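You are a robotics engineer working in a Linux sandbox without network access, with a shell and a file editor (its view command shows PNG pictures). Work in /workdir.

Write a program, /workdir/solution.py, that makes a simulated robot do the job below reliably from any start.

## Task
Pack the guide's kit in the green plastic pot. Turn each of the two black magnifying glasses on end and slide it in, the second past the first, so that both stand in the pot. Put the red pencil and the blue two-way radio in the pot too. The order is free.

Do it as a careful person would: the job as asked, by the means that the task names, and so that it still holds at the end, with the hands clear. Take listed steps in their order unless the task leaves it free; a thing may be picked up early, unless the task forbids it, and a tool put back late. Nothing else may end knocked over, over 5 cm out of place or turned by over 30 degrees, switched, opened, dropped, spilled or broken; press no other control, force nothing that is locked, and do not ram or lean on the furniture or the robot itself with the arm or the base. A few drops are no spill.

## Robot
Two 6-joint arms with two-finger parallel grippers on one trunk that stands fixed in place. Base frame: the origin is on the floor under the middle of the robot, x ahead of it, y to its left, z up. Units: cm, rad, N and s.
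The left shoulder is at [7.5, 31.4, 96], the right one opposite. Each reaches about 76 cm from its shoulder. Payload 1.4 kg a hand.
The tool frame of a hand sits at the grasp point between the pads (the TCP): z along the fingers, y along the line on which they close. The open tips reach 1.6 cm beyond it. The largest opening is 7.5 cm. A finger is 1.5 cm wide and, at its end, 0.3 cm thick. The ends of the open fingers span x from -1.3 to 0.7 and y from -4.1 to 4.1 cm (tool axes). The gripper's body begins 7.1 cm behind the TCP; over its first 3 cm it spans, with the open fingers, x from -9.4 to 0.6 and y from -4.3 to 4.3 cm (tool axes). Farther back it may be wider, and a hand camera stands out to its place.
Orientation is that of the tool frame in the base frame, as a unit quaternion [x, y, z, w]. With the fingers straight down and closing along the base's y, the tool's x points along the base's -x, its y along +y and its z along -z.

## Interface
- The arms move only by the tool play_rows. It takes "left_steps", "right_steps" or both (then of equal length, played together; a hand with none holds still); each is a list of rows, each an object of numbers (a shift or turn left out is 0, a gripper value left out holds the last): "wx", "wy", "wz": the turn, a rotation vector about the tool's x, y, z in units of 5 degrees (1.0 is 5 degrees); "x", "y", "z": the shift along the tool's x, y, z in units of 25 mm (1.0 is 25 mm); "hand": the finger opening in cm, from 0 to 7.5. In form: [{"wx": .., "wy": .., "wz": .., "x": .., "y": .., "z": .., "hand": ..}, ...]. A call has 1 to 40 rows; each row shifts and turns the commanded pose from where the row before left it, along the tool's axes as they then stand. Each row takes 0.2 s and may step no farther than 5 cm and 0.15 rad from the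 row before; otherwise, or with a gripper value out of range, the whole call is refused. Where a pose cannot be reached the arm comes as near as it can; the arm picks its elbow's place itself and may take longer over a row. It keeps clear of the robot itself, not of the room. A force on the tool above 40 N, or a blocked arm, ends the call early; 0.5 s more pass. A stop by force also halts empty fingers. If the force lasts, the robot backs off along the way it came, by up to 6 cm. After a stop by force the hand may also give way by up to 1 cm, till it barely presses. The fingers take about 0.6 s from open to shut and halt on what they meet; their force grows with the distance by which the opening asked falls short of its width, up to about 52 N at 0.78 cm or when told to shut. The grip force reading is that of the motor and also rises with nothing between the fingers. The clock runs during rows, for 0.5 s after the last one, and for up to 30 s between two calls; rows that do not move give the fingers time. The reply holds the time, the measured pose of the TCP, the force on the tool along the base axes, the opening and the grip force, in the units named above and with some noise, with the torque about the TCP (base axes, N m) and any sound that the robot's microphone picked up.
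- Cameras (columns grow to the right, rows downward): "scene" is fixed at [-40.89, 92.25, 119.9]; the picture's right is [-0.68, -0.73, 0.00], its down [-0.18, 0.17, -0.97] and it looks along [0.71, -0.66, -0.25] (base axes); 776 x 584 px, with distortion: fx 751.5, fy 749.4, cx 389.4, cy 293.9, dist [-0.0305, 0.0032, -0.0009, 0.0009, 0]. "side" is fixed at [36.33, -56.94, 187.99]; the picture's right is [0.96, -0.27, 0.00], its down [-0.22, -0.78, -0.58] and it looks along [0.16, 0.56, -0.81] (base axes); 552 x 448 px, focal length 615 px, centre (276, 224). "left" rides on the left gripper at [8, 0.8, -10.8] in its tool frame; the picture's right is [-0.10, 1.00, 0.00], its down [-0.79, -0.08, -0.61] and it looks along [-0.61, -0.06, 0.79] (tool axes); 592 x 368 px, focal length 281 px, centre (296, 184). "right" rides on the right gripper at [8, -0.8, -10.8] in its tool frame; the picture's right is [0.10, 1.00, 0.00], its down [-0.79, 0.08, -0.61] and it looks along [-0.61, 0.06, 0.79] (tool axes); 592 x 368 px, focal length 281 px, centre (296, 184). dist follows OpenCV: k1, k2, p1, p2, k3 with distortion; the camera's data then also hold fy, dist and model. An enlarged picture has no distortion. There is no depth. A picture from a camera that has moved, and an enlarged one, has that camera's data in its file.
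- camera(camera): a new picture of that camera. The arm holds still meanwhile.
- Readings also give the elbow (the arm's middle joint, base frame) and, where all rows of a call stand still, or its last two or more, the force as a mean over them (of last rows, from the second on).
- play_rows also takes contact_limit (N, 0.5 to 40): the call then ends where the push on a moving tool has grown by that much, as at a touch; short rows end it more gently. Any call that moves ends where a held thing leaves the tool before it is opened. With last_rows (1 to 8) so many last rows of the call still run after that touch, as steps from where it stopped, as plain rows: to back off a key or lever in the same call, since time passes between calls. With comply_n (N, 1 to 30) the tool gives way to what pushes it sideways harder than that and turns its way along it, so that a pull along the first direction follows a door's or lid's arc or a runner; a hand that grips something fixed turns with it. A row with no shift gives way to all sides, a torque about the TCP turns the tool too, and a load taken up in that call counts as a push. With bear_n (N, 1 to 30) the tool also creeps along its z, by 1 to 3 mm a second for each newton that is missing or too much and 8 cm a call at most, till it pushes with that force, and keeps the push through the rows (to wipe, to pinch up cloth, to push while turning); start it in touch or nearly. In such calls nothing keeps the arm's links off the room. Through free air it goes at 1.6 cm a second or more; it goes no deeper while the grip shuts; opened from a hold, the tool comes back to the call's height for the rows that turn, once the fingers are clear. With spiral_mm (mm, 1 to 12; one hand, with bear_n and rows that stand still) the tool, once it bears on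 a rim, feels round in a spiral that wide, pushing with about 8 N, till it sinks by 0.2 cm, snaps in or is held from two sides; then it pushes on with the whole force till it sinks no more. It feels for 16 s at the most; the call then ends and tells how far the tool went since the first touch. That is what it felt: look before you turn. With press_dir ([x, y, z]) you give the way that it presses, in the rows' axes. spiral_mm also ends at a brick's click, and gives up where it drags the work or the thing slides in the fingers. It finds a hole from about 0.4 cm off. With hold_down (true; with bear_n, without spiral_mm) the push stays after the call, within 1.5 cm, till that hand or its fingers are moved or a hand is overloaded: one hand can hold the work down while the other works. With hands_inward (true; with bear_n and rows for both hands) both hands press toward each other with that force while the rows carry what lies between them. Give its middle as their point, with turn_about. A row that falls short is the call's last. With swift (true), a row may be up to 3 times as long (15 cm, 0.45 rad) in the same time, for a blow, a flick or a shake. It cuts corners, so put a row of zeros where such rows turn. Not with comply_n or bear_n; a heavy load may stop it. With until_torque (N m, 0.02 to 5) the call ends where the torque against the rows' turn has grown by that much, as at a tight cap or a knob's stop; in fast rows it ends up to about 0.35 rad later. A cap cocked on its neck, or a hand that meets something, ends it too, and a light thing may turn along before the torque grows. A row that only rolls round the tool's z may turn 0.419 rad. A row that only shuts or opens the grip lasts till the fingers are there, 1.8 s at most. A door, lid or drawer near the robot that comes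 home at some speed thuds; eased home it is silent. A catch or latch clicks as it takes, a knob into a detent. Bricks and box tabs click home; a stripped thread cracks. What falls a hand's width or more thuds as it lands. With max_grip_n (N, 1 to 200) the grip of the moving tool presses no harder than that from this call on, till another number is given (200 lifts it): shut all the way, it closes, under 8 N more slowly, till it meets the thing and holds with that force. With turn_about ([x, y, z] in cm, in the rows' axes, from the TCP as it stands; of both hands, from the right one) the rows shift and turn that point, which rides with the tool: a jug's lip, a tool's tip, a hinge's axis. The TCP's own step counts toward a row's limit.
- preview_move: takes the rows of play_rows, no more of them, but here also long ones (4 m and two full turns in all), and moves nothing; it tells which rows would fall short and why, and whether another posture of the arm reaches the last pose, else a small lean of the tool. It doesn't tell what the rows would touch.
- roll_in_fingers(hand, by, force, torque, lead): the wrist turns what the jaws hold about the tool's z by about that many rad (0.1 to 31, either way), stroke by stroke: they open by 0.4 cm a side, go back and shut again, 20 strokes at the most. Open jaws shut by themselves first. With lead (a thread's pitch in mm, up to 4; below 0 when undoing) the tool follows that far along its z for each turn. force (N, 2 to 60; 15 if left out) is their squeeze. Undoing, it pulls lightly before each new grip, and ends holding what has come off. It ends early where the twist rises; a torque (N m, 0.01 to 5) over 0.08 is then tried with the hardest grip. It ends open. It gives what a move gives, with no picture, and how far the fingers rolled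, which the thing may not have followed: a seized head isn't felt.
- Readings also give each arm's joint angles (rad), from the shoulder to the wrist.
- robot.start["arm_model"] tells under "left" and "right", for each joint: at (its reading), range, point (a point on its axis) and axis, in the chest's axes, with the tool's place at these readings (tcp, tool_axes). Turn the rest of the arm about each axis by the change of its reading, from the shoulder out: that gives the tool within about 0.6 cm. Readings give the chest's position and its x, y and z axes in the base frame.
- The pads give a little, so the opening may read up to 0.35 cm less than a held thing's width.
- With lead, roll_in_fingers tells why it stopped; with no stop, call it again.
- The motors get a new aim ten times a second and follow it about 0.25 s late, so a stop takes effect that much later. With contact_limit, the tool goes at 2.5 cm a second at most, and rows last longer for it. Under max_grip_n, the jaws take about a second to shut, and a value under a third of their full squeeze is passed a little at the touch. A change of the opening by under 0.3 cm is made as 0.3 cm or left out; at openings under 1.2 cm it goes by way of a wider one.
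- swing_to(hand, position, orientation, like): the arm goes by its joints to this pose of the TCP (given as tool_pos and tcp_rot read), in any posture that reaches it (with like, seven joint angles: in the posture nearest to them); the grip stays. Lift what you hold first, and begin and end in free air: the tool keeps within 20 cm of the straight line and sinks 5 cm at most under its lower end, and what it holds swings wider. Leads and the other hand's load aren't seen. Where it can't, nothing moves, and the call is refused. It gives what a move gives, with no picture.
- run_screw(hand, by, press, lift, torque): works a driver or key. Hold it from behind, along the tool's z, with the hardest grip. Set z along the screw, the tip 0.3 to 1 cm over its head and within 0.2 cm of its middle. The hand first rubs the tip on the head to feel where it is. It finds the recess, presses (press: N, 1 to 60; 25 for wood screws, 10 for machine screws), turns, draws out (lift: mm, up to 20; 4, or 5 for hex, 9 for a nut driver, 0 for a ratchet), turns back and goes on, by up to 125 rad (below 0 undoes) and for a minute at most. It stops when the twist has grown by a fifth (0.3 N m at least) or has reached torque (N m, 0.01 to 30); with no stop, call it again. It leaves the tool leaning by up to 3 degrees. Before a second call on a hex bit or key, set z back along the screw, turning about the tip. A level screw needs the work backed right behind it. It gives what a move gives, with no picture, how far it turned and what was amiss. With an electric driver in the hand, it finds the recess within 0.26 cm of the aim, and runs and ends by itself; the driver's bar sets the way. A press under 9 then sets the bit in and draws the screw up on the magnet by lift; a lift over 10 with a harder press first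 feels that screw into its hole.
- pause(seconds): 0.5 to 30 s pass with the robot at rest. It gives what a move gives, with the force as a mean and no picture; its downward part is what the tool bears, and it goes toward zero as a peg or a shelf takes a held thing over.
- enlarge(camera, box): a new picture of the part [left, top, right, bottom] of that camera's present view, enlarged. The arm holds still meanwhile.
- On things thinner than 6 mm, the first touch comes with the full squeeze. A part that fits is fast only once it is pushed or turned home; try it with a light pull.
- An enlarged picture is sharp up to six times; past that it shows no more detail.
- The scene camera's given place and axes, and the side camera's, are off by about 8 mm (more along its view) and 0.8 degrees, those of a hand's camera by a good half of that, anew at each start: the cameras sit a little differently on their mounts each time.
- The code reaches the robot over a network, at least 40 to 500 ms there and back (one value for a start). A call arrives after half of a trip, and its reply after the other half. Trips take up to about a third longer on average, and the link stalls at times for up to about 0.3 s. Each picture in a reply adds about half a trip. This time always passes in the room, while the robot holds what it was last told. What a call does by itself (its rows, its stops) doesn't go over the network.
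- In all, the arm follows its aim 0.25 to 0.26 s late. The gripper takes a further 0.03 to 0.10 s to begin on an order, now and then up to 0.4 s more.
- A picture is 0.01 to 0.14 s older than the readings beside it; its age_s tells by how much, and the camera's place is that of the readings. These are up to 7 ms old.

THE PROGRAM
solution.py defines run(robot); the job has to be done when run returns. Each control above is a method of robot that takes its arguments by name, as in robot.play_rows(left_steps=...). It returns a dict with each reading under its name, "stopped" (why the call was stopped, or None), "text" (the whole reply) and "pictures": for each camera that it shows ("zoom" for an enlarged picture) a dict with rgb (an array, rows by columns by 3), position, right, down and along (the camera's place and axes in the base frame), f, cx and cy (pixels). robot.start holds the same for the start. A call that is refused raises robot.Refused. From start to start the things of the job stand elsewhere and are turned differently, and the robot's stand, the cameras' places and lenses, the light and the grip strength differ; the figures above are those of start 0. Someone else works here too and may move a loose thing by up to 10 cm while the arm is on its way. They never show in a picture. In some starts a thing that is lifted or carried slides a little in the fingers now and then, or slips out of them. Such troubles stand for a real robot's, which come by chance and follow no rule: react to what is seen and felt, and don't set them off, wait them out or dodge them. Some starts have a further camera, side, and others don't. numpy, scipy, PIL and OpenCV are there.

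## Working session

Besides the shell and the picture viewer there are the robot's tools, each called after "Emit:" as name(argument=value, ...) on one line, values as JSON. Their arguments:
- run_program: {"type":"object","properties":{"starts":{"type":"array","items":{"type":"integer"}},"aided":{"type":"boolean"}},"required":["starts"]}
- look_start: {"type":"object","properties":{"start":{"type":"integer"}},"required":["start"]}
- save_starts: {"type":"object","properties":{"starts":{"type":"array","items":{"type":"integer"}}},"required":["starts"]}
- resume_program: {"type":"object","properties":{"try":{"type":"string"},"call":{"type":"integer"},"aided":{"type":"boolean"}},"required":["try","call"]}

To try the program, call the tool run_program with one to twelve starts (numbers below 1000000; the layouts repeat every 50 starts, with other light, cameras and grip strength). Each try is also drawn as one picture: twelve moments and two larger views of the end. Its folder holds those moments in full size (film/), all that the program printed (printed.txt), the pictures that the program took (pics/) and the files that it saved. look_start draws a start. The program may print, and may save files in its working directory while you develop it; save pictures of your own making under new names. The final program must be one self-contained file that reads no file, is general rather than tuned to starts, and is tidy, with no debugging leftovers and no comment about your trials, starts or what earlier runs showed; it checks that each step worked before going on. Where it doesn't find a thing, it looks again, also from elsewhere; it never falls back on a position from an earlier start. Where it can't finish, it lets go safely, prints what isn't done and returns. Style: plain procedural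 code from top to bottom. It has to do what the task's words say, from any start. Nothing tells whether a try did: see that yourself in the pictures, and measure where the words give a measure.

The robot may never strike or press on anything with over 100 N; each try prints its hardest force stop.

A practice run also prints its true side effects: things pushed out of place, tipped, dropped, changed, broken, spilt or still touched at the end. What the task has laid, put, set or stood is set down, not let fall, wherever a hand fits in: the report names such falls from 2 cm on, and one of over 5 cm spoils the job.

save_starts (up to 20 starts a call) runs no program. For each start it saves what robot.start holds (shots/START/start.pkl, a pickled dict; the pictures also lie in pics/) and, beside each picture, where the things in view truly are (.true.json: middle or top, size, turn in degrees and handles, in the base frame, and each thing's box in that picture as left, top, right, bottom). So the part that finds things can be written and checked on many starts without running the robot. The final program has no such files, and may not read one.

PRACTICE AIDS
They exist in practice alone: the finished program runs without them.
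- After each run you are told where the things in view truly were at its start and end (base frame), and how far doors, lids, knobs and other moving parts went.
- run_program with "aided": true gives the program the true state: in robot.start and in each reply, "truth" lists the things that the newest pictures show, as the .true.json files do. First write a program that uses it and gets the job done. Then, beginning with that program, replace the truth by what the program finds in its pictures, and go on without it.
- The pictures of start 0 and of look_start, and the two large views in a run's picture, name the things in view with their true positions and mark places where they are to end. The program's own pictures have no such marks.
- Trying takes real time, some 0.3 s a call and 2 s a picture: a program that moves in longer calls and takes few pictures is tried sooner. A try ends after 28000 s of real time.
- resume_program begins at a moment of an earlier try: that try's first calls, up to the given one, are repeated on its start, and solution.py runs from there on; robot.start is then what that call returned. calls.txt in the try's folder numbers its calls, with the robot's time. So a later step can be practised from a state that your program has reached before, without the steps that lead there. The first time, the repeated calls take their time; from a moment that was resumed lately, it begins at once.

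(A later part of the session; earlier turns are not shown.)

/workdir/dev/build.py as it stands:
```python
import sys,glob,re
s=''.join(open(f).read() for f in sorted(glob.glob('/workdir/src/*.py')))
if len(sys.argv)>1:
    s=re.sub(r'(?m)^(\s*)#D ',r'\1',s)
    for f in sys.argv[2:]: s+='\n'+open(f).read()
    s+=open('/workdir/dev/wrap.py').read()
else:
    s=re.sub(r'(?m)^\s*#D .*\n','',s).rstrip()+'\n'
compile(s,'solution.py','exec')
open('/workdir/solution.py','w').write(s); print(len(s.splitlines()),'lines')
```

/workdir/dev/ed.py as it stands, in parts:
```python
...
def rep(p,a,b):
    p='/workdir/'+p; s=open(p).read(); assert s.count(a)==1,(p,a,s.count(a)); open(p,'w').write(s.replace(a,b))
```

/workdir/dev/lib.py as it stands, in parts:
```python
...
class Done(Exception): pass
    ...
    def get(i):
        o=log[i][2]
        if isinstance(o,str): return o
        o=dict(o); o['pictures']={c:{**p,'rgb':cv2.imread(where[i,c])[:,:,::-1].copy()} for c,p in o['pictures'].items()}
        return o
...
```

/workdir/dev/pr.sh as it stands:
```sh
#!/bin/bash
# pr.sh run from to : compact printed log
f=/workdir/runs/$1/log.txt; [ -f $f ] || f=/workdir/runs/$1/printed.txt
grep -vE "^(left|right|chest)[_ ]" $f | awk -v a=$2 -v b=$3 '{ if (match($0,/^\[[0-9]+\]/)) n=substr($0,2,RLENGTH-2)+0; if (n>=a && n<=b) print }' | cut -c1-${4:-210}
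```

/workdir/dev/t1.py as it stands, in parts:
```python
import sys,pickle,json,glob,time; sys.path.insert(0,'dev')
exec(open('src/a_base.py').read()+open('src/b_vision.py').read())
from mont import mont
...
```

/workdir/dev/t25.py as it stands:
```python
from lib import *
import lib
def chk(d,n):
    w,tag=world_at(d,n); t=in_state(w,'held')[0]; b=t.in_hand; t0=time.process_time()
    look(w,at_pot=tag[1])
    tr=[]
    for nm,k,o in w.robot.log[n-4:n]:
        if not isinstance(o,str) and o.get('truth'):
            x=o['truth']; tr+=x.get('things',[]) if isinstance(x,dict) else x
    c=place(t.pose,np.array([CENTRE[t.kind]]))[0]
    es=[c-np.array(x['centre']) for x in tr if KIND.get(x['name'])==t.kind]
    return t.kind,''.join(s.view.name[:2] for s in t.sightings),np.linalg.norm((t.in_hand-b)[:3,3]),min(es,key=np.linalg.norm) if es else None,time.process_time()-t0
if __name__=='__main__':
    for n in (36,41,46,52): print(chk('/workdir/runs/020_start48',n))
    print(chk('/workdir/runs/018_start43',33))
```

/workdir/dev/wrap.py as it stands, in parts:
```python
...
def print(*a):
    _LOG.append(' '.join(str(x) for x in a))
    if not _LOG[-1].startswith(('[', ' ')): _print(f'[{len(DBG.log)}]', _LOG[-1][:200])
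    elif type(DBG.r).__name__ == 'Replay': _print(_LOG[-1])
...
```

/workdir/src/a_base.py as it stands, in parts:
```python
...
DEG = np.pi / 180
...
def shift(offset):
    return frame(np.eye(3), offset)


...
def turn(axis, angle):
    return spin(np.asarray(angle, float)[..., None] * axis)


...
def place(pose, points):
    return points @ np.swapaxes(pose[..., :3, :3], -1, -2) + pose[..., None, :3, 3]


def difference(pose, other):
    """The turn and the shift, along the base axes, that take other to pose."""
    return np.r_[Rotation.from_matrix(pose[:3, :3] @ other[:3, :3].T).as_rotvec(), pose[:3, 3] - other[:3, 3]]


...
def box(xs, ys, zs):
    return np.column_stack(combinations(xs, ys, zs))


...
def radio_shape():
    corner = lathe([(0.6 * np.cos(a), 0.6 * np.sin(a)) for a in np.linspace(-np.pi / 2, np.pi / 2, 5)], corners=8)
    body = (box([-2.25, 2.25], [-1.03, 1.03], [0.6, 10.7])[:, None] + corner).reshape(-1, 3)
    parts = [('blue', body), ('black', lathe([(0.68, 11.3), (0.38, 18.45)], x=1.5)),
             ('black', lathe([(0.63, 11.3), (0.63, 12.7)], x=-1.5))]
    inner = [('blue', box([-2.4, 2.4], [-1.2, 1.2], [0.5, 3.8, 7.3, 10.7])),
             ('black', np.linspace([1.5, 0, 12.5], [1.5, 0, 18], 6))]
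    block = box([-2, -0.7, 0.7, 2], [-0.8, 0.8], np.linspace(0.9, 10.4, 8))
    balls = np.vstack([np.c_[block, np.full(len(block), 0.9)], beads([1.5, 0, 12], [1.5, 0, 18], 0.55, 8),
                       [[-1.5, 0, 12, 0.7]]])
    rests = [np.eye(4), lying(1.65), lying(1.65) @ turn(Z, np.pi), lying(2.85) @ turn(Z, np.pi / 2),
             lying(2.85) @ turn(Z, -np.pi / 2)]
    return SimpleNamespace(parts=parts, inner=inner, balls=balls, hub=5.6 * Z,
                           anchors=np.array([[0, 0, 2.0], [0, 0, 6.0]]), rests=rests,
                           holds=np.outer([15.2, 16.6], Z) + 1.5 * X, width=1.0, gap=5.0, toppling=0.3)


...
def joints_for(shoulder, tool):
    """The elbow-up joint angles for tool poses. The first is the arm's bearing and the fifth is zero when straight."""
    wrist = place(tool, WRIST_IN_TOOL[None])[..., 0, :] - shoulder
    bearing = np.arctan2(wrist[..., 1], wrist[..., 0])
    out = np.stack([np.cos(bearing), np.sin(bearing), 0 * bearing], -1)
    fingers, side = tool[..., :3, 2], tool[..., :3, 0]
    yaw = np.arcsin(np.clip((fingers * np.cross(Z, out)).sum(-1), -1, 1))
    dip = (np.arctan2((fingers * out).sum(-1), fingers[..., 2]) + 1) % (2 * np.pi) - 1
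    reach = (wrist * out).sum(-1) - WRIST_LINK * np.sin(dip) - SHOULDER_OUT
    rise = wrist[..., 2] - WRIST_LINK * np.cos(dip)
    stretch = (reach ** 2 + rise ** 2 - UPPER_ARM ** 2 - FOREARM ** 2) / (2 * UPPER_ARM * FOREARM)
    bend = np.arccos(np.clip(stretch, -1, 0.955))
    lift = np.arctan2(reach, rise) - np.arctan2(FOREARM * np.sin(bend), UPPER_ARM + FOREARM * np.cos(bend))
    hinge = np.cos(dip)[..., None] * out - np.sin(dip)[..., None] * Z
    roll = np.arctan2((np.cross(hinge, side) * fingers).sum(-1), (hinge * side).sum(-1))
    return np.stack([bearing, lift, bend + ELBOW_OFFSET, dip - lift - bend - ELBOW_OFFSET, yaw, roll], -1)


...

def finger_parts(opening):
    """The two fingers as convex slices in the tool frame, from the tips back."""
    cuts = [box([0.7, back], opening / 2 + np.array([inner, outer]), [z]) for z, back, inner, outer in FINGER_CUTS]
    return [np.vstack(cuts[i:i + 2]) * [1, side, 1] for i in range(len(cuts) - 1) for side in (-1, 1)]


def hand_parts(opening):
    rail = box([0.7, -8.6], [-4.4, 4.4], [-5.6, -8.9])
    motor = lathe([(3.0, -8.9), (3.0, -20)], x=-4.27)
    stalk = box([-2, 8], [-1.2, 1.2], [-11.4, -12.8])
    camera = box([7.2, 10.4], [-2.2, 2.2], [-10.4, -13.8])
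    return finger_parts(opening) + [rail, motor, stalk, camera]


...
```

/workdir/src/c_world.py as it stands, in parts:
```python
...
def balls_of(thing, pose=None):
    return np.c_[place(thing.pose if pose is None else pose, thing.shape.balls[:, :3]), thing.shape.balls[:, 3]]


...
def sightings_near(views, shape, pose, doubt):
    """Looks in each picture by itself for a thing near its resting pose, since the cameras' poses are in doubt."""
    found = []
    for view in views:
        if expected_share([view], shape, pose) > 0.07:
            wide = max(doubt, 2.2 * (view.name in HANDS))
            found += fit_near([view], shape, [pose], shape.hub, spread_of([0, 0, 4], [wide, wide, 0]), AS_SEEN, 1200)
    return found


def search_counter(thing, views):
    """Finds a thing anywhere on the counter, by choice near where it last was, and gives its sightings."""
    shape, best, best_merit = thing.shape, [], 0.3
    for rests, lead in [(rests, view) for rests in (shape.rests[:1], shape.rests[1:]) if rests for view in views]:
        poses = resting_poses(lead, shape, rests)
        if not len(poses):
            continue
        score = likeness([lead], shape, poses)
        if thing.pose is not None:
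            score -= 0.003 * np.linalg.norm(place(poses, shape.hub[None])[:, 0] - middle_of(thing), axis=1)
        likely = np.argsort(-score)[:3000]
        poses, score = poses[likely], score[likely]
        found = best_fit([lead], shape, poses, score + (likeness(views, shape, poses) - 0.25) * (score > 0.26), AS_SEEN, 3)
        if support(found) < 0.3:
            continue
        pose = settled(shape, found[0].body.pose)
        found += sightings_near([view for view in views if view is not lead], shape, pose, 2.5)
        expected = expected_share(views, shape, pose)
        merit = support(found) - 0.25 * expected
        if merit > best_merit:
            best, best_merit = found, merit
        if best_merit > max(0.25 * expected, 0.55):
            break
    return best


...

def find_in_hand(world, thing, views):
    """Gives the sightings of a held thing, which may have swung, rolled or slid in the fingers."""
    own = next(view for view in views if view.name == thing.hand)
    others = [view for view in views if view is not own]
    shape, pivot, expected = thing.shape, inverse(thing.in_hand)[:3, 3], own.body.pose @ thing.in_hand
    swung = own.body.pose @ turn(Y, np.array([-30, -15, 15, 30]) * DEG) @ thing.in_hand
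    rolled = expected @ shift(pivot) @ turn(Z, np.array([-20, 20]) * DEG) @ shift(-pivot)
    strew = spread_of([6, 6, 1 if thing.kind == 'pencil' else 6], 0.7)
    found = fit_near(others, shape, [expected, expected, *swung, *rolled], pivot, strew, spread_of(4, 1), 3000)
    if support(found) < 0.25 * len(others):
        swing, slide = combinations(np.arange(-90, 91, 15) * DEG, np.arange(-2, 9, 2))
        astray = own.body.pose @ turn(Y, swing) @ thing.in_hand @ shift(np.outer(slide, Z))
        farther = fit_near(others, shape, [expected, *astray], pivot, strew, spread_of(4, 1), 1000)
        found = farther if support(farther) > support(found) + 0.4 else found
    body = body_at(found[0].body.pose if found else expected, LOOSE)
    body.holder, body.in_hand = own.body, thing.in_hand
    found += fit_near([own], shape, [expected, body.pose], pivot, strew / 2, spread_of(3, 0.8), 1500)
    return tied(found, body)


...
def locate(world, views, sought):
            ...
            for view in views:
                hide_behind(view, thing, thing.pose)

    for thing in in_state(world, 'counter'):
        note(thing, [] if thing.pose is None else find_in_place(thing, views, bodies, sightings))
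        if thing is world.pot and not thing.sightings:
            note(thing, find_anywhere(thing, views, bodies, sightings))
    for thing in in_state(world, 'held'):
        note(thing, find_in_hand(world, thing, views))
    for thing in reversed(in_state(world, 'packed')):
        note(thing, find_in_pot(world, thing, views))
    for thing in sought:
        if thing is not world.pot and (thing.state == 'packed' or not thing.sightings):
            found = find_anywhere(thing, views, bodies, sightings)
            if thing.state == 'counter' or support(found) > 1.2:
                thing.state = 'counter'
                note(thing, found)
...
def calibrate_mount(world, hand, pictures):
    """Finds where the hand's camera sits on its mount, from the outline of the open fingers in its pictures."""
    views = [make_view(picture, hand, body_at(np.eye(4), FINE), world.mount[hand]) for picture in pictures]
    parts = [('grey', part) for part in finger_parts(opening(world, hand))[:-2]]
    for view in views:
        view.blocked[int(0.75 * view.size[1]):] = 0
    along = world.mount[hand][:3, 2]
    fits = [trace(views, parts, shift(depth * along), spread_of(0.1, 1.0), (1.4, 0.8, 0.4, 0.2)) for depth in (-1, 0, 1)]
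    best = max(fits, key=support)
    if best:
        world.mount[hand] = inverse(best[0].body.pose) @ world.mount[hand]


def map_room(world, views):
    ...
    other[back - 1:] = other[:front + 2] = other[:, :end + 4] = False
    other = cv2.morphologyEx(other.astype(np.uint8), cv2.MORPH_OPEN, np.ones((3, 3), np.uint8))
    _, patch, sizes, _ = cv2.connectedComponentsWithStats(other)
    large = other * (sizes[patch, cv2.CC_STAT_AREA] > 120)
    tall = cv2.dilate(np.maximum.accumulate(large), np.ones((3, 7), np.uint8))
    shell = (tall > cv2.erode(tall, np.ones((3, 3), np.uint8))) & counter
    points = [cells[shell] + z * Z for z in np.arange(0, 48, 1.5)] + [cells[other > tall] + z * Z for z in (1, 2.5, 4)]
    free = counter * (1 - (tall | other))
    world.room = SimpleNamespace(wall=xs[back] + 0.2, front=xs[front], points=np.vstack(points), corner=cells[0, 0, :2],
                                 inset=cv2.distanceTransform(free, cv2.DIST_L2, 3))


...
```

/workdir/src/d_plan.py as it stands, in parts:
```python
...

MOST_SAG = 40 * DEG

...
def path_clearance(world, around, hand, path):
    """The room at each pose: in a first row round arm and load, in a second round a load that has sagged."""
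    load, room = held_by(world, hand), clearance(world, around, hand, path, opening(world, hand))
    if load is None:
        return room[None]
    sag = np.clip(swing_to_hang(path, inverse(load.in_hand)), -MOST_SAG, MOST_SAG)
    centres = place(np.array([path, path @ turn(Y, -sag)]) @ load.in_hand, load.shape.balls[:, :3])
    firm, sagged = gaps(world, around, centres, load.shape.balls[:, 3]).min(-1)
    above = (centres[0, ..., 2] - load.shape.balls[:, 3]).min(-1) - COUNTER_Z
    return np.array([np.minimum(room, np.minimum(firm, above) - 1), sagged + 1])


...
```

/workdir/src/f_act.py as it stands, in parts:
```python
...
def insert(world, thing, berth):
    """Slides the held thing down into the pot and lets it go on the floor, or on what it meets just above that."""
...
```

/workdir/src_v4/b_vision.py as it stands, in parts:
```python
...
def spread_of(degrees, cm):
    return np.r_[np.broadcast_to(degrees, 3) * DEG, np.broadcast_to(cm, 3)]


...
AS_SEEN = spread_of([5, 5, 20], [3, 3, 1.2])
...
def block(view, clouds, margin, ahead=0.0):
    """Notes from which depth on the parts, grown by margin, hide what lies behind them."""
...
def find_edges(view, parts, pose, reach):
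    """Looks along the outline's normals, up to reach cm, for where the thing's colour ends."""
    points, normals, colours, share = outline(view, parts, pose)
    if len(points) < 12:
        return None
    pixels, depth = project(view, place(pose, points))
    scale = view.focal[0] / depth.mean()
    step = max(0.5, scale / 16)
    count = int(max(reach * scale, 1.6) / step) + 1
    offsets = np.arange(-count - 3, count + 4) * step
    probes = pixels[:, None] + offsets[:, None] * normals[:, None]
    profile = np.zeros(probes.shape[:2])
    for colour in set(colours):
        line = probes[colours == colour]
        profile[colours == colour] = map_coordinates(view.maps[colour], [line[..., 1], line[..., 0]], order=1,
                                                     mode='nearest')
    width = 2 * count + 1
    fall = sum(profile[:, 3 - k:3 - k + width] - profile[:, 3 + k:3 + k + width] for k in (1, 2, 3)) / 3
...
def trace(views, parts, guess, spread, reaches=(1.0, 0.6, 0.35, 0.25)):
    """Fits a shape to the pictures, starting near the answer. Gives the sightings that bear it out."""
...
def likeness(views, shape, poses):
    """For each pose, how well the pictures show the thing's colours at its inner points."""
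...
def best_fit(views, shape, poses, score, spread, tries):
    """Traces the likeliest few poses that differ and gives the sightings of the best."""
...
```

```bash
cd /workdir && cat > /tmp/e4.py <<'EOF'
import sys; sys.path.insert(0,'dev')
from ed import *
rep('src/c_world.py','''    world.room = SimpleNamespace(wall=xs[back] + 0.2, front=xs[front], points=np.vstack(points), corner=cells[0, 0, :2],
''','''    wall = max([xs[back] + 0.8] + [(balls_of(thing) @ [1, 0, 0, 1]).max() + 0.5 for thing in found])
    world.room = SimpleNamespace(wall=wall, front=xs[front], points=np.vstack(points), corner=cells[0, 0, :2],
''')
rep('src/c_world.py','''    for view in views:
        block(view, [place(t.pose, cloud) for t in world.things if t.pose is not None for _, cloud in t.shape.parts], 0.8)
''','''    found = [thing for thing in world.things if thing.pose is not None]
    for view in views:
        block(view, [place(thing.pose, cloud) for thing in found for _, cloud in thing.shape.parts], 0.8)
''')
rep('src/d_plan.py',"MOST_SAG = 40 * DEG","MOST_SAG, MOST_SLIDE = 40 * DEG, 1.5")
rep('src/d_plan.py','''    centres = place(np.array([path, path @ turn(Y, -sag)]) @ load.in_hand, load.shape.balls[:, :3])
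''','''    poses = np.array([path, shift(-MOST_SLIDE * Z) @ path @ turn(Y, -sag)]) @ load.in_hand
    centres = place(poses, load.shape.balls[:, :3])
''')
EOF
python3 /tmp/e4.py; cat > dev/t29.py <<'EOF'
from lib import *
# offline: plans for all survey states: costs of every thing
for d in sorted(glob.glob('/workdir/runs/022_*')):
    log=pickle.load(open(d+'/calls.pkl','rb'))
    for i,(n,k,o) in enumerate(log):
        if not isinstance(o,str) and o.get('stopped'):
            h='left' if 'left hand' in o['stopped'] else 'right'
            print(d[-8:],i,np.array(o[h+'_tool_pos']),len(k.get('left_steps',k.get('right_steps',[]))),o['stopped'][:50])
EOF
python3 dev/t29.py; for s in 101 112 116 139 125; do dev/pr.sh 022_start$s 0 400 120 | grep -E "PLAN|Setb" | tr '\n' '|' | sed -E 's/PLAN //g; s/cost //g; s/ dip [-0-9]* s [0-9.]*//g; s/: stopped[^|]*/ SLIP/g; s/insert at \[[^]]*\]/ins/g' ; echo; done
```

```text
start101 81 [ 50.46 -10.75 104.29] 19 stopped in row 15 (left hand): the held thing left
start112 205 [ 47.86 -17.03  74.11] 4 stopped in row 4 (right hand): the held thing left
start116 28 [51.86 -2.38 78.28] 30 stopped in row 3 (right hand): the held thing left
start116 135 [47.98 -3.54 81.22] 32 stopped in row 6 (right hand): the held thing left
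start139 29 [42.71 23.6  80.92] 38 stopped in row 5 (left hand): the held thing left 
[13] first glass counter left ins 1.1|[28] first glass held left ins 0.5|[60] second glass counter left ins 1.6|[80] second glass held left ins 1.1|Setback SLIP|[90] second glass counter right ins 1.1|[105] second glass held right ins 0.5|[138] radio counter right ins 1.1|[154] radio held right ins 0.5|[187] pencil counter right ins 2.0|[211] pencil held right ins 1.3|
[13] second glass counter right ins 1.5|[28] second glass held right ins 0.5|[58] first glass counter left transfer [52. 22.] 4.7|[73] first glass held left transfer [52. 22.] 4.1|[88] first glass counter left ins 1.8|[107] first glass held left ins 1.1|[137] radio counter right ins 2.5|[150] radio held right ins 1.2|[182] pencil counter right ins 2.0|Setback SLIP|[214] pencil counter left ins 2.3|[237] pencil held left ins 1.1|
[13] second glass counter right ins 4.0|[27] second glass held right ins 1.3|Setback SLIP|[37] second glass counter right ins 3.2|[52] second glass held right ins 1.5|[87] first glass counter left transfer [ 56. -14.] 4.5|[101] first glass held left transfer [ 56. -14.] 3.8|[117] first glass counter right ins 1.3|[134] first glass held right ins 0.6|Setback SLIP|[144] first glass counter right ins 1.5|[161] first glass held right ins 0.8|[193] radio counter right ins 1.2|[210] radio held right ins 0.6|[242] pencil counter right ins 1.9|[265] pencil held right ins 1.2|
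[13] first glass counter left ins 1.1|[28] first glass held left ins 0.5|Setback SLIP|[38] first glass counter left ins 1.1|[53] first glass held left ins 0.6|[84] second glass counter left transfer [49. 35.] 4.7|[104] second glass held left transfer [49. 35.] 4.0|[119] second glass counter left ins 1.6|[136] second glass held left ins 1.0|[160] radio counter right ins 7.2|[185] radio held right ins 0.6|[218] pencil counter right ins 1.6|[242] pencil held right ins 0.9|
[13] second glass counter right ins 1.1|[27] second glass held right ins 0.5|[52] first glass counter left ins 1.4|[68] first glass held left ins 0.8|[99] radio counter right ins 1.1|[118] radio held right ins 0.5|[151] pencil counter right ins 1.6|[170] pencil held right ins 1.2|
```

```bash
cd /workdir && python3 dev/build.py && awk 'length>120 {print FILENAME": "FNR": "length": "$0}' solution.py; python3 - <<'EOF'
import ast,re
s=open('/workdir/solution.py').read(); t=ast.parse(s)
names=[n.name for n in t.body if isinstance(n,(ast.FunctionDef,ast.ClassDef))]
for n in t.body:
    if isinstance(n,ast.Assign):
        for x in ast.walk(n.targets[0]):
            if isinstance(x,ast.Name): names.append(x.id)
print('unused',[n for n in names if len(re.findall(r'\b'+n+r'\b',s))<2]); print('dups',{n for n in names if names.count(n)>1})
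for f in t.body:
    if isinstance(f,ast.FunctionDef):
        st={x.id for x in ast.walk(f) if isinstance(x,ast.Name) and isinstance(x.ctx,ast.Store)}|{a.arg for a in f.args.args}
        ld={x.id for x in ast.walk(f) if isinstance(x,ast.Name) and isinstance(x.ctx,ast.Load)}
        if st-ld-{'_'}: print(f.name,'unused',st-ld-{'_'})
        if st&set(names): print(f.name,'shadows',st&set(names))
L=s.split('\n')
for i,l in enumerate(L):
    if l.startswith(('def ','class ','# -----')):
        k=0
        while L[i-1-k]=='': k+=1
        if k!=2 and not L[i-1-k].startswith('# ---'): print('blank',i+1,k,l[:70])
EOF
```

```text
1727 lines
solution.py: 662: 123:         found = best_fit([lead], shape, poses, score + (likeness(views, shape, poses) - 0.25) * (score > 0.26), AS_SEEN, 3)
solution.py: 705: 121:     strained = np.linalg.norm(difference(body.pose @ shift(thing.shape.hub), body.expected @ shift(thing.shape.hub))[3:])
solution.py: 858: 121:     fits = [trace(views, parts, shift(depth * along), spread_of(0.1, 1.0), (1.4, 0.8, 0.4, 0.2)) for depth in (-1, 0, 1)]
unused ['run']
dups set()
radio_shape shadows {'block'}
joints_for shadows {'rise'}
finger_parts shadows {'opening'}
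hand_parts shadows {'opening'}
find_edges shadows {'step'}
find_in_hand unused {'world'}
blank 1046 3 # ---------------------------------------------------------------- cho
```

```bash
cd /workdir && cat > /tmp/e5.py <<'EOF'
import sys,re; sys.path.insert(0,'dev')
from ed import *
rep('src/c_world.py','''        poses, score = poses[likely], score[likely]
        found = best_fit([lead], shape, poses, score + (likeness(views, shape, poses) - 0.25) * (score > 0.26), AS_SEEN, 3)
''','''        poses, score = poses[likely], score[likely]
        score += (likeness(views, shape, poses) - 0.25) * (score > 0.26)
        found = best_fit([lead], shape, poses, score, AS_SEEN, 3)
''')
rep('src/c_world.py','''    strained = np.linalg.norm(difference(body.pose @ shift(thing.shape.hub), body.expected @ shift(thing.shape.hub))[3:])
''','''    strained = np.linalg.norm(((body.pose - body.expected) @ shift(thing.shape.hub))[:3, 3])
''')
rep('src/c_world.py','''    along = world.mount[hand][:3, 2]
    fits = [trace(views, parts, shift(depth * along), spread_of(0.1, 1.0), (1.4, 0.8, 0.4, 0.2)) for depth in (-1, 0, 1)]
    best = max(fits, key=support)
''','''    guesses = shift(np.outer([-1, 0, 1], world.mount[hand][:3, 2]))
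    best = max((trace(views, parts, guess, spread_of(0.1, 1.0), (1.4, 0.8, 0.4, 0.2)) for guess in guesses), key=support)
''')
rep('src/c_world.py','''    best = max((trace(views, parts, guess, spread_of(0.1, 1.0), (1.4, 0.8, 0.4, 0.2)) for guess in guesses), key=support)
''','''    fits = [trace(views, parts, guess, spread_of(0.1, 1.0), (1.4, 0.8, 0.4, 0.2)) for guess in guesses]
    best = max(fits, key=support)
''')
rep('src/c_world.py','def find_in_hand(world, thing, views)','def find_in_hand(thing, views)')
rep('src/c_world.py','find_in_hand(world, thing, views))','find_in_hand(thing, views))')
rep('src/a_base.py','''    block = box([-2, -0.7, 0.7, 2], [-0.8, 0.8], np.linspace(0.9, 10.4, 8))
    balls = np.vstack([np.c_[block, np.full(len(block), 0.9)],''','''    core = box([-2, -0.7, 0.7, 2], [-0.8, 0.8], np.linspace(0.9, 10.4, 8))
    balls = np.vstack([np.c_[core, np.full(len(core), 0.9)],''')
s=open('src/a_base.py').read()
s=s.replace('    rise = wrist','    height = wrist').replace('+ rise ** 2','+ height ** 2').replace('np.arctan2(reach, rise)','np.arctan2(reach, height)')
s=s.replace('def finger_parts(opening)','def finger_parts(gap)').replace('opening / 2 + np.array','gap / 2 + np.array').replace('def hand_parts(opening)','def hand_parts(gap)').replace('finger_parts(opening) +','finger_parts(gap) +')
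open('src/a_base.py','w').write(s)
s=open('src/b_vision.py').read()
s=s.replace('    step = max(0.5, scale / 16)','    pitch = max(0.5, scale / 16)').replace('1.6) / step) + 1','1.6) / pitch) + 1').replace('count + 4) * step','count + 4) * pitch')
open('src/b_vision.py','w').write(s)
import glob
for f in sorted(glob.glob('src/*.py')):
    s=open(f).read().strip('\n')+'\n'
    open(f,'w').write(s if 'a_base' in f else '\n\n'+s)
EOF
python3 /tmp/e5.py; cat > dev/lint.py <<'EOF'
import ast,re
s=open('/workdir/solution.py').read(); t=ast.parse(s)
names=[n.name for n in t.body if isinstance(n,(ast.FunctionDef,ast.ClassDef))]
for n in t.body:
    if isinstance(n,ast.Assign):
        for x in ast.walk(n.targets[0]):
            if isinstance(x,ast.Name): names.append(x.id)
print('unused',[n for n in names if len(re.findall(r'\b'+n+r'\b',s))<2],'dups',{n for n in names if names.count(n)>1})
import builtins
known=set(names)|set(dir(builtins))|{'np','cv2','suppress','SimpleNamespace','map_coordinates','cKDTree','Rotation'}
for f in t.body:
    if isinstance(f,ast.FunctionDef):
        st={x.id for x in ast.walk(f) if isinstance(x,ast.Name) and isinstance(x.ctx,ast.Store)}|{a.arg for a in ast.walk(f) if isinstance(a,ast.arg)}|{x.name for x in ast.walk(f) if isinstance(x,(ast.FunctionDef,ast.ExceptHandler)) and x is not f and x.name}
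        ld={x.id for x in ast.walk(f) if isinstance(x,ast.Name) and isinstance(x.ctx,ast.Load)}
        if st-ld-{'_'}: print(f.name,'unused',st-ld-{'_'})
        if st&set(names): print(f.name,'shadows',st&set(names))
        if ld-st-known: print(f.name,'UNDEFINED',ld-st-known)
L=s.split('\n')
for i,l in enumerate(L):
    if len(l)>120: print('long',i+1,l)
    if l.startswith(('def ','class ','# -----')):
        k=0
        while L[i-1-k]=='': k+=1
        if k!=2 and not L[i-1-k].startswith('# ---'): print('blank',i+1,k,l[:70])
EOF
python3 dev/build.py; python3 dev/lint.py; cd dev; python3 t25.py | head -2; cd ..; python3 dev/build.py dbg
```

```text
1727 lines
unused ['run'] dups set()
('glass', 'scsirile', np.float64(9.762940061170859), array([0.33, 0.16, 0.17]), 2.25482321)
('glass', 'scsirile', np.float64(9.755546824438248), array([0.36, 0.14, 0.16]), 2.133782473)
1804 lines
```

Emit:
run_program(starts=[230,239,200,244,247,231,214,220,234,237,203,209], aided=true)

```text
start 230: the program ran to its end; ended at 295 s after 225 calls; force stops 0; side effects: none; picture: runs/023_start230/film.png
truly, at the start (base frame, cm): magnifying glass middle [49.2, 39.6, 70.6], turned -89.0 degrees; plastic plant pot middle [59.4, 8.2, 76.0], turned 66.0 degrees; magnifying glass middle [40.7, 5.8, 70.6], turned -85.0 degrees; coloured pencil middle [39.9, -12.1, 70.4], turned 2.0 degrees; two-way radio middle [67.9, -18.3, 79.2], turned -153.0 degrees; computer mouse middle [45.2, 59.0, 71.9], turned -60.0 degrees; award certificate stand middle [61.0, 59.0, 92.0], turned -88.0 degrees
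truly, at the end (base frame, cm): magnifying glass middle [62.7, 6.7, 79.4], turned -37.0 degrees; plastic plant pot middle [59.7, 8.1, 76.0], turned 65.0 degrees; magnifying glass middle [61.5, 7.1, 79.4], turned -43.0 degrees; coloured pencil middle [57.4, 5.1, 77.4], turned 164.0 degrees; two-way radio middle [57.7, 8.8, 79.6], turned -109.0 degrees; computer mouse middle [45.2, 59.0, 71.9], turned -60.0 degrees; award certificate stand middle [61.0, 59.0, 92.0], turned -88.0 degrees
truly, parts that move: magnifier cupboard door turns from 0 (shut) to 100 (open) degrees: 0 at the start, 0 to 0 on the way, 0 at the end; binocular cupboard door turns from 0 (shut) to 100 (open) degrees: 0 at the start, 0 to 0 on the way, 0 at the end
[226] The kit is packed.
real 876 cpu 65

start 239: the program ran to its end; ended at 349 s after 263 calls; force stops 0; side effects: none; picture: runs/023_start239/film.png
truly, at the start (base frame, cm): magnifying glass middle [58.8, 29.1, 70.6], turned 5.0 degrees; plastic plant pot middle [59.1, 3.2, 76.0], turned -67.0 degrees; magnifying glass middle [41.1, 19.8, 70.6], turned 81.0 degrees; coloured pencil middle [54.9, -15.7, 70.4], turned 180.0 degrees; two-way radio middle [67.7, -19.5, 79.2], turned 152.0 degrees; computer mouse middle [45.2, 52.7, 71.9], turned -60.0 degrees; award certificate stand middle [61.0, 52.7, 92.0], turned -88.0 degrees
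truly, at the end (base frame, cm): magnifying glass middle [62.0, 2.4, 79.2], turned 1.0 degrees; plastic plant pot middle [60.0, 3.1, 76.0], turned -70.0 degrees; magnifying glass middle [61.8, 0.6, 79.4], turned -59.0 degrees; coloured pencil middle [56.6, 1.2, 77.4], turned -25.0 degrees; two-way radio middle [58.6, 4.7, 79.6], turned -140.0 degrees; computer mouse middle [45.2, 52.7, 71.9], turned -60.0 degrees; award certificate stand middle [61.0, 52.7, 92.0], turned -88.0 degrees
truly, parts that move: magnifier cupboard door turns from 0 (shut) to 100 (open) degrees: 0 at the start, 0 to 0 on the way, 0 at the end; binocular cupboard door turns from 0 (shut) to 100 (open) degrees: 0 at the start, 0 to 0 on the way, 0 at the end
[76] Setback: the first glass has been moved
[264] The kit is packed.
real 1063 cpu 90

start 200: the program ran to its end; ended at 581 s after 361 calls; force stops 0; side effects: none; picture: runs/023_start200/film.png
truly, at the start (base frame, cm): magnifying glass middle [55.4, 37.6, 70.6], turned -177.0 degrees; plastic plant pot middle [66.9, 18.5, 76.0], turned 4.0 degrees; magnifying glass middle [48.1, 19.0, 70.6], turned 91.0 degrees; coloured pencil middle [51.0, -4.5, 70.4], turned 124.0 degrees; two-way radio middle [71.5, -10.9, 79.2], turned -58.0 degrees; computer mouse middle [50.2, 61.6, 71.9], turned -60.0 degrees
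truly, at the end (base frame, cm): magnifying glass middle [69.4, 16.9, 79.1], turned -52.0 degrees; plastic plant pot middle [67.4, 18.6, 76.0], turned -2.0 degrees; magnifying glass middle [70.6, 16.9, 79.0], turned -50.0 degrees; coloured pencil middle [66.1, 15.0, 77.4], turned -87.0 degrees; two-way radio middle [65.2, 18.9, 79.6], turned -97.0 degrees
truly, parts that move: magnifier cupboard door turns from 0 (shut) to 100 (open) degrees: 0 at the start, 0 to 0 on the way, 0 at the end; reference book cupboard door turns from 0 (shut) to 100 (open) degrees: 0 at the start, 0 to 0 on the way, 0 at the end; binocular cupboard door turns from 0 (shut) to 100 (open) degrees: 0 at the start, 0 to 0 on the way, 0 at the end
[37] Setback: stopped in row 5 (left hand): the held thing left the tool; the commanded pose is now the measured one
[290] Setback: something is in the way of the left hand
[317] Setback: something is in the way of the left hand
[362] The kit is packed.
real 1549 cpu 112

start 244: the program ran to its end; ended at 362 s after 286 calls; force stops 0; side effects: none; picture: runs/023_start244/film.png
truly, at the start (base frame, cm): magnifying glass middle [45.5, 19.8, 70.6], turned -149.0 degrees; plastic plant pot middle [63.1, -1.6, 76.0], turned 163.0 degrees; magnifying glass middle [43.2, 1.0, 70.6], turned -90.0 degrees; coloured pencil middle [51.1, -11.9, 70.4], turned -87.0 degrees; two-way radio middle [68.5, -26.1, 79.2], turned 166.0 degrees; computer mouse middle [44.9, 48.0, 71.9], turned -60.0 degrees; award certificate stand middle [60.7, 48.0, 92.0], turned -88.0 degrees
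truly, at the end (base frame, cm): magnifying glass middle [65.6, -0.2, 79.1], turned 35.0 degrees; plastic plant pot middle [63.2, -1.6, 76.0], turned 163.0 degrees; magnifying glass middle [66.5, -2.2, 79.3], turned -16.0 degrees; coloured pencil middle [62.0, -5.1, 77.4], turned 167.0 degrees; two-way radio middle [60.9, -1.4, 79.6], turned -97.0 degrees; computer mouse middle [44.9, 48.0, 71.9], turned -60.0 degrees; award certificate stand middle [60.7, 48.0, 92.0], turned -88.0 degrees
truly, parts that move: binocular cupboard door turns from 0 (shut) to 100 (open) degrees: 0 at the start, 0 to 0 on the way, 0 at the end; magnifier cupboard door turns from 0 (shut) to 100 (open) degrees: 0 at the start, 0 to 0 on the way, 0 at the end
[287] The kit is packed.
real 1155 cpu 90

start 247: the program ran to its end; ended at 327 s after 236 calls; force stops 0; side effects: none; picture: runs/023_start247/film.png
truly, at the start (base frame, cm): magnifying glass middle [44.4, 24.2, 70.6], turned -179.0 degrees; plastic plant pot middle [64.3, -0.9, 76.0], turned -95.0 degrees; magnifying glass middle [44.2, -0.3, 70.6], turned 100.0 degrees; coloured pencil middle [44.7, -33.4, 70.4], turned -47.0 degrees; two-way radio middle [67.8, -31.2, 79.2], turned -4.0 degrees; computer mouse middle [45.2, 40.0, 71.9], turned -60.0 degrees; award certificate stand middle [61.0, 40.0, 92.0], turned -88.0 degrees
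truly, at the end (base frame, cm): magnifying glass middle [66.5, -0.4, 79.4], turned 12.0 degrees; plastic plant pot middle [64.4, -0.8, 76.0], turned -96.0 degrees; magnifying glass middle [67.8, -0.9, 79.3], turned -11.0 degrees; coloured pencil middle [63.3, -4.3, 77.4], turned -12.0 degrees; two-way radio middle [62.1, -1.0, 79.6], turned 94.0 degrees; computer mouse middle [45.2, 40.0, 71.9], turned -60.0 degrees; award certificate stand middle [61.0, 40.0, 92.0], turned -88.0 degrees
truly, parts that move: magnifier cupboard door turns from 0 (shut) to 100 (open) degrees: 0 at the start, 0 to 0 on the way, 0 at the end; binocular cupboard door turns from 0 (shut) to 100 (open) degrees: 0 at the start, 0 to 0 on the way, 0 at the end
[237] The kit is packed.
real 1000 cpu 71

start 231: the program ran to its end; ended at 386 s after 271 calls; force stops 0; side effects: none; picture: runs/023_start231/film.png
truly, at the start (base frame, cm): magnifying glass middle [60.2, 43.3, 70.6], turned 40.0 degrees; plastic plant pot middle [49.6, 24.7, 76.0], turned -91.0 degrees; magnifying glass middle [36.6, 25.0, 70.6], turned -88.0 degrees; coloured pencil middle [40.1, 5.6, 70.4], turned 61.0 degrees; two-way radio middle [57.6, -19.6, 79.2], turned 83.0 degrees
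truly, at the end (base frame, cm): magnifying glass middle [52.9, 25.9, 79.0], turned 10.0 degrees; plastic plant pot middle [49.9, 25.0, 76.0], turned -89.0 degrees; magnifying glass middle [53.0, 27.3, 79.0], turned 16.0 degrees; coloured pencil middle [46.3, 26.5, 77.4], turned -59.0 degrees; two-way radio middle [48.7, 23.1, 79.6], turned 146.0 degrees
truly, parts that move: magnifier cupboard door turns from 0 (shut) to 100 (open) degrees: 0 at the start, 0 to 0 on the way, 0 at the end; binocular cupboard door turns from 0 (shut) to 100 (open) degrees: 0 at the start, 0 to 0 on the way, 0 at the end
[71] Setback: the second glass has been moved
[272] The kit is packed.
real 1207 cpu 80

start 214: the program ran to its end; ended at 332 s after 251 calls; force stops 0; side effects: none; picture: runs/023_start214/film.png
truly, at the start (base frame, cm): magnifying glass middle [52.3, 34.6, 70.6], turned 10.0 degrees; plastic plant pot middle [54.6, 16.2, 76.0], turned 80.0 degrees; magnifying glass middle [39.1, 15.3, 70.6], turned -89.0 degrees; coloured pencil middle [41.9, -10.2, 70.4], turned -2.0 degrees; two-way radio middle [65.9, -10.1, 79.2], turned -106.0 degrees; computer mouse middle [45.2, 61.4, 71.9], turned -60.0 degrees; award certificate stand middle [61.0, 61.4, 92.0], turned -88.0 degrees
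truly, at the end (base frame, cm): magnifying glass middle [57.5, 16.7, 79.0], turned 22.0 degrees; plastic plant pot middle [54.8, 16.1, 76.0], turned 80.0 degrees; magnifying glass middle [57.9, 14.7, 79.3], turned -31.0 degrees; coloured pencil middle [50.6, 14.2, 77.2], turned 148.0 degrees; two-way radio middle [52.8, 16.9, 79.6], turned -111.0 degrees; computer mouse middle [45.2, 61.4, 71.9], turned -60.0 degrees
truly, parts that move: magnifier cupboard door turns from 0 (shut) to 100 (open) degrees: 0 at the start, 0 to 0 on the way, 0 at the end; binocular cupboard door turns from 0 (shut) to 100 (open) degrees: 0 at the start, 0 to 0 on the way, 0 at the end
[252] The kit is packed.
real 1002 cpu 80

start 220: the program ran to its end; ended at 430 s after 261 calls; force stops 0; side effects: none; picture: runs/023_start220/film.png
truly, at the start (base frame, cm): magnifying glass middle [55.7, 34.5, 70.6], turned -159.0 degrees; plastic plant pot middle [64.9, 4.2, 76.0], turned -166.0 degrees; magnifying glass middle [48.5, 15.7, 70.6], turned -90.0 degrees; coloured pencil middle [48.4, -8.5, 70.4], turned -63.0 degrees; two-way radio middle [66.1, -26.6, 79.2], turned -82.0 degrees; computer mouse middle [50.2, 62.7, 71.9], turned -60.0 degrees
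truly, at the end (base frame, cm): magnifying glass middle [66.7, 3.5, 79.5], turned -13.0 degrees; plastic plant pot middle [65.0, 4.0, 76.0], turned -166.0 degrees; magnifying glass middle [67.9, 3.3, 79.4], turned -7.0 degrees; coloured pencil middle [64.2, 7.9, 77.4], turned -7.0 degrees; two-way radio middle [62.8, 4.4, 79.6], turned -101.0 degrees
truly, parts that move: magnifier cupboard door turns from 0 (shut) to 100 (open) degrees: 0 at the start, 0 to 0 on the way, 0 at the end; binocular cupboard door turns from 0 (shut) to 100 (open) degrees: 0 at the start, 0 to 0 on the way, 0 at the end
[262] The kit is packed.
real 1265 cpu 82

start 234: the program ran to its end; ended at 282 s after 216 calls; force stops 0; side effects: none; picture: runs/023_start234/film.png
truly, at the start (base frame, cm): magnifying glass middle [46.1, 13.9, 70.6], turned 175.0 degrees; plastic plant pot middle [65.4, -10.7, 76.0], turned 180.0 degrees; magnifying glass middle [43.9, -5.2, 70.6], turned 147.0 degrees; coloured pencil middle [45.0, -19.2, 70.4], turned 100.0 degrees; two-way radio middle [57.4, -23.4, 79.2], turned 145.0 degrees; computer mouse middle [45.2, 44.8, 71.9], turned -60.0 degrees; award certificate stand middle [61.0, 44.8, 92.0], turned -88.0 degrees
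truly, at the end (base frame, cm): magnifying glass middle [67.3, -11.4, 79.4], turned -21.0 degrees; plastic plant pot middle [65.4, -10.8, 76.0], turned -180.0 degrees; magnifying glass middle [68.4, -10.4, 79.5], turned -9.0 degrees; coloured pencil middle [64.3, -7.1, 77.4], turned -174.0 degrees; two-way radio middle [63.4, -11.0, 79.6], turned 99.0 degrees; computer mouse middle [45.2, 44.8, 71.9], turned -60.0 degrees; award certificate stand middle [61.0, 44.8, 92.0], turned -88.0 degrees
truly, parts that move: binocular cupboard door turns from 0 (shut) to 100 (open) degrees: 0 at the start, 0 to 0 on the way, 0 at the end; magnifier cupboard door turns from 0 (shut) to 100 (open) degrees: 0 at the start, 0 to 0 on the way, 0 at the end
[217] The kit is packed.
real 838 cpu 63

start 237: the program ran to its end; ended at 356 s after 292 calls; force stops 0; side effects: none; picture: runs/023_start237/film.png
truly, at the start (base frame, cm): magnifying glass middle [64.4, 31.4, 70.6], turned -76.0 degrees; plastic plant pot middle [66.2, 10.5, 76.0], turned -154.0 degrees; magnifying glass middle [48.5, 17.4, 70.6], turned -90.0 degrees; coloured pencil middle [59.9, -12.6, 70.4], turned 159.0 degrees; two-way radio middle [70.4, -15.6, 79.2], turned 135.0 degrees; computer mouse middle [50.2, 64.4, 71.9], turned -60.0 degrees
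truly, at the end (base frame, cm): magnifying glass middle [68.0, 8.8, 79.1], turned -70.0 degrees; plastic plant pot middle [66.6, 10.4, 76.0], turned -154.0 degrees; magnifying glass middle [69.4, 8.9, 79.4], turned -43.0 degrees; coloured pencil middle [64.8, 7.0, 77.4], turned -41.0 degrees; two-way radio middle [64.5, 11.1, 79.6], turned 71.0 degrees
truly, parts that move: magnifier cupboard door turns from 0 (shut) to 100 (open) degrees: 0 at the start, 0 to 0 on the way, 0 at the end; binocular cupboard door turns from 0 (shut) to 100 (open) degrees: 0 at the start, 0 to 0 on the way, 0 at the end
[293] The kit is packed.
real 1084 cpu 87

start 203: the program ran to its end; ended at 405 s after 293 calls; force stops 0; side effects: none; picture: runs/023_start203/film.png
truly, at the start (base frame, cm): magnifying glass middle [52.0, 32.4, 70.6], turned -145.0 degrees; plastic plant pot middle [62.9, 12.5, 76.0], turned 80.0 degrees; magnifying glass middle [43.5, 12.3, 70.6], turned -90.0 degrees; coloured pencil middle [49.4, -3.9, 70.4], turned -95.0 degrees; two-way radio middle [55.0, -21.0, 79.2], turned -13.0 degrees; computer mouse middle [45.2, 59.2, 71.9], turned -60.0 degrees; award certificate stand middle [61.0, 59.2, 92.0], turned -88.0 degrees
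truly, at the end (base frame, cm): magnifying glass middle [65.7, 12.7, 79.2], turned 13.0 degrees; plastic plant pot middle [63.4, 12.3, 76.0], turned 78.0 degrees; magnifying glass middle [66.1, 10.7, 79.4], turned -30.0 degrees; coloured pencil middle [60.7, 9.4, 77.4], turned 139.0 degrees; two-way radio middle [61.5, 13.5, 79.6], turned 58.0 degrees; computer mouse middle [45.2, 59.2, 71.9], turned -60.0 degrees; award certificate stand middle [61.0, 59.2, 92.0], turned -88.0 degrees
truly, parts that move: binocular cupboard door turns from 0 (shut) to 100 (open) degrees: 0 at the start, 0 to 0 on the way, 0 at the end; magnifier cupboard door turns from 0 (shut) to 100 (open) degrees: 0 at the start, 0 to 0 on the way, 0 at the end
[195] Setback: the pencil has been moved
[294] The kit is packed.
real 1207 cpu 105

start 209: the program ran to its end; ended at 386 s after 257 calls; force stops 0; side effects: none; picture: runs/023_start209/film.png
truly, at the start (base frame, cm): magnifying glass middle [60.2, 31.4, 70.6], turned 19.0 degrees; plastic plant pot middle [59.2, 11.5, 76.0], turned 52.0 degrees; magnifying glass middle [42.2, 19.3, 70.6], turned 101.0 degrees; coloured pencil middle [42.3, 0.9, 70.4], turned 166.0 degrees; two-way radio middle [56.3, -5.2, 79.2], turned 150.0 degrees; computer mouse middle [45.2, 62.4, 71.9], turned -60.0 degrees; award certificate stand middle [61.0, 62.4, 92.0], turned -88.0 degrees
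truly, at the end (base frame, cm): magnifying glass middle [61.7, 11.8, 79.3], turned 8.0 degrees; plastic plant pot middle [59.3, 11.4, 76.0], turned 52.0 degrees; magnifying glass middle [62.9, 11.6, 79.1], turned 25.0 degrees; coloured pencil middle [56.8, 8.5, 77.4], turned 115.0 degrees; two-way radio middle [57.2, 12.1, 79.6], turned 74.0 degrees; computer mouse middle [45.2, 62.4, 71.9], turned -60.0 degrees
truly, parts that move: magnifier cupboard door turns from 0 (shut) to 100 (open) degrees: 0 at the start, 0 to 0 on the way, 0 at the end; binocular cupboard door turns from 0 (shut) to 100 (open) degrees: 0 at the start, 0 to 0 on the way, 0 at the end
[19] Setback: the first glass has been moved
[258] The kit is packed.
real 1177 cpu 82
```

```bash
cd /workdir && dev/pr.sh 023_start200 262 362 260 | sed -E 's/look pot\/c:[a-z0-9]*\([^)]*\)/look/; s/ err .*//' | grep -v "line up" | cut -c1-190; python3 dev/show.py 023_start200 300 288 315
```

```text
[265] look gla/p:sc9si6(-0.0 0.1 0.1) gla/p:sc5si5(0.2 -0.2 -0.1) pen/c:sc9si9le9 rad/p:sc8si5(0.2 0.3 0.4)
  hover off [ 0.1  0.1 -0.4] [-0.1  0.1 -0.4]
  step lag [ 0.2  0.1 -0.9] F [-5.1  5.7  2. ]
  grasp off [-0.6 -0.1 -0.1] [ 0.  -0.  -0.4]
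  width 0.72 52.0
[275] PLAN pencil held left insert at [-4.7  0. ] cost 1.0 dip 12 s 11.8
[281] look gla/p:si6(0.0 0.2 0.0) gla/p:si7ri4(0.2 -0.1 -0.1) pen/h:sc9si8ri9le9(-0.1 0.1 -0.5) rad/p:sc9si7ri6(0.1 0.3 0.3)
[288] look gla/p:si7(0.1 0.2 0.0) gla/p:si7ri4(0.2 -0.1 -0.1) pen/h:sc9si9ri9le9(-0.0 0.1 -0.6) rad/p:sc9si5ri7(0.1 0.4 0.3)
  step lag [-0.7 -0.1 -4. ] F [-0.9  0.8  6.5]
Setback: something is in the way of the left hand
[296] look gla/p:sc8si6(0.0 0.1 0.1) gla/p:si5ri7(0.1 -0.1 -0.1) pen/h:sc9si9ri7le9(0.1 -0.0 -0.7) rad/p:sc8si5ri9(0.2 0.3 0.3)
[296] PLAN pencil held left insert at [0.  4.7] cost 0.7 dip 6 s 13.8
[302] look gla/p:sc9(0.1 0.2 -0.0) gla/p:ri8(0.1 0.1 0.1) pen/h:sc9ri9le9(-0.1 -0.3 -0.4) rad/p:sc9ri7(0.2 0.3 0.3)
[310] look gla/p:(0.0 0.1 -0.0) gla/p:ri8(0.1 0.1 0.2) pen/h:sc8ri9le9(-0.1 -0.2 -0.4) rad/p:sc9ri7(0.1 0.2 0.3)
  step lag [-0.2 -0.1 -1.7] F [1.1 0.  2.9]
[315] look gla/p:sc9(-0.0 0.2 -0.0) gla/p:ri8(0.0 0.1 0.1) pen/h:sc9ri9le9(-0.1 -0.2 0.4) rad/p:sc9ri6(0.1 0.2 0.4)
  aside 0.1 pot 0.0
  step lag [-0.5 -0.2 -3.3] F [-7.2 -0.2  6.1]
Setback: something is in the way of the left hand
[323] look gla/p:(0.2 0.6 0.1) gla/p:sc5(0.1 0.2 0.0) pen/h:sc9ri7le9(-0.2 -0.7 -0.2) rad/p:sc7(0.1 -0.3 0.4)
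[323] PLAN pencil held left insert at [-1.6 -4.4] cost 0.6 dip 4 s 13.9
[329] look gla/p:sc8si7(0.2 0.1 0.1) gla/p:sc5si7(0.1 -0.1 -0.1) pen/h:sc9si9le9(-0.0 0.1 -0.5) rad/p:sc9ri7(0.1 0.0 0.4)
[336] look gla/p:si7(0.2 0.1 0.1) gla/p:sc5si6(0.0 -0.1 0.1) pen/h:sc9si9le9(-0.0 -0.1 -0.5) rad/p:sc9ri5(0.1 0.1 0.4)
  step lag [ 0.2  0.  -1.5] F [-0.6  0.3  1.9]
[341] look gla/p:si7(0.2 0.1 0.0) gla/p:sc5si6(0.1 -0.2 0.0) pen/h:sc9si9le9(0.0 0.0 -0.2) rad/p:sc6si7(-0.0 0.1 0.3)
  aside 0.4 pot 0.2
  step lag [ 0.3 -0.   0.2] F [-1.3  0.3  1.6]
[346] look gla/p:si7(0.2 0.1 0.0) gla/p:sc5si7(-0.0 -0.1 0.2) pen/h:si9le7(0.6 -1.3 -0.9) rad/p:si6(-0.1 0.2 0.6)
  aside 1.6 pot 0.3
  step lag [0.1 0.1 0.1] F [-4.9  2.6  2.6]
  step lag [ 0.1 -0.   0.1] F [-1.2 -0.5  0.3]
[355] look gla/p:si7(0.2 0.1 0.0) gla/p:sc5si6(-0.0 -0.1 0.3) pen/p:sc9si6(-0.1 0.0 0.4) rad/p:si7(-0.1 0.1 0.7)
[362] look gla/p:sc8si8(0.2 0.1 0.1) gla/p:si5ri6(0.1 -0.1 -0.2) pen/p:sc9si9ri9(-0.0 0.1 0.2) rad/p:sc7si6ri8(-0.0 0.1 0.5)
The kit is packed.
```

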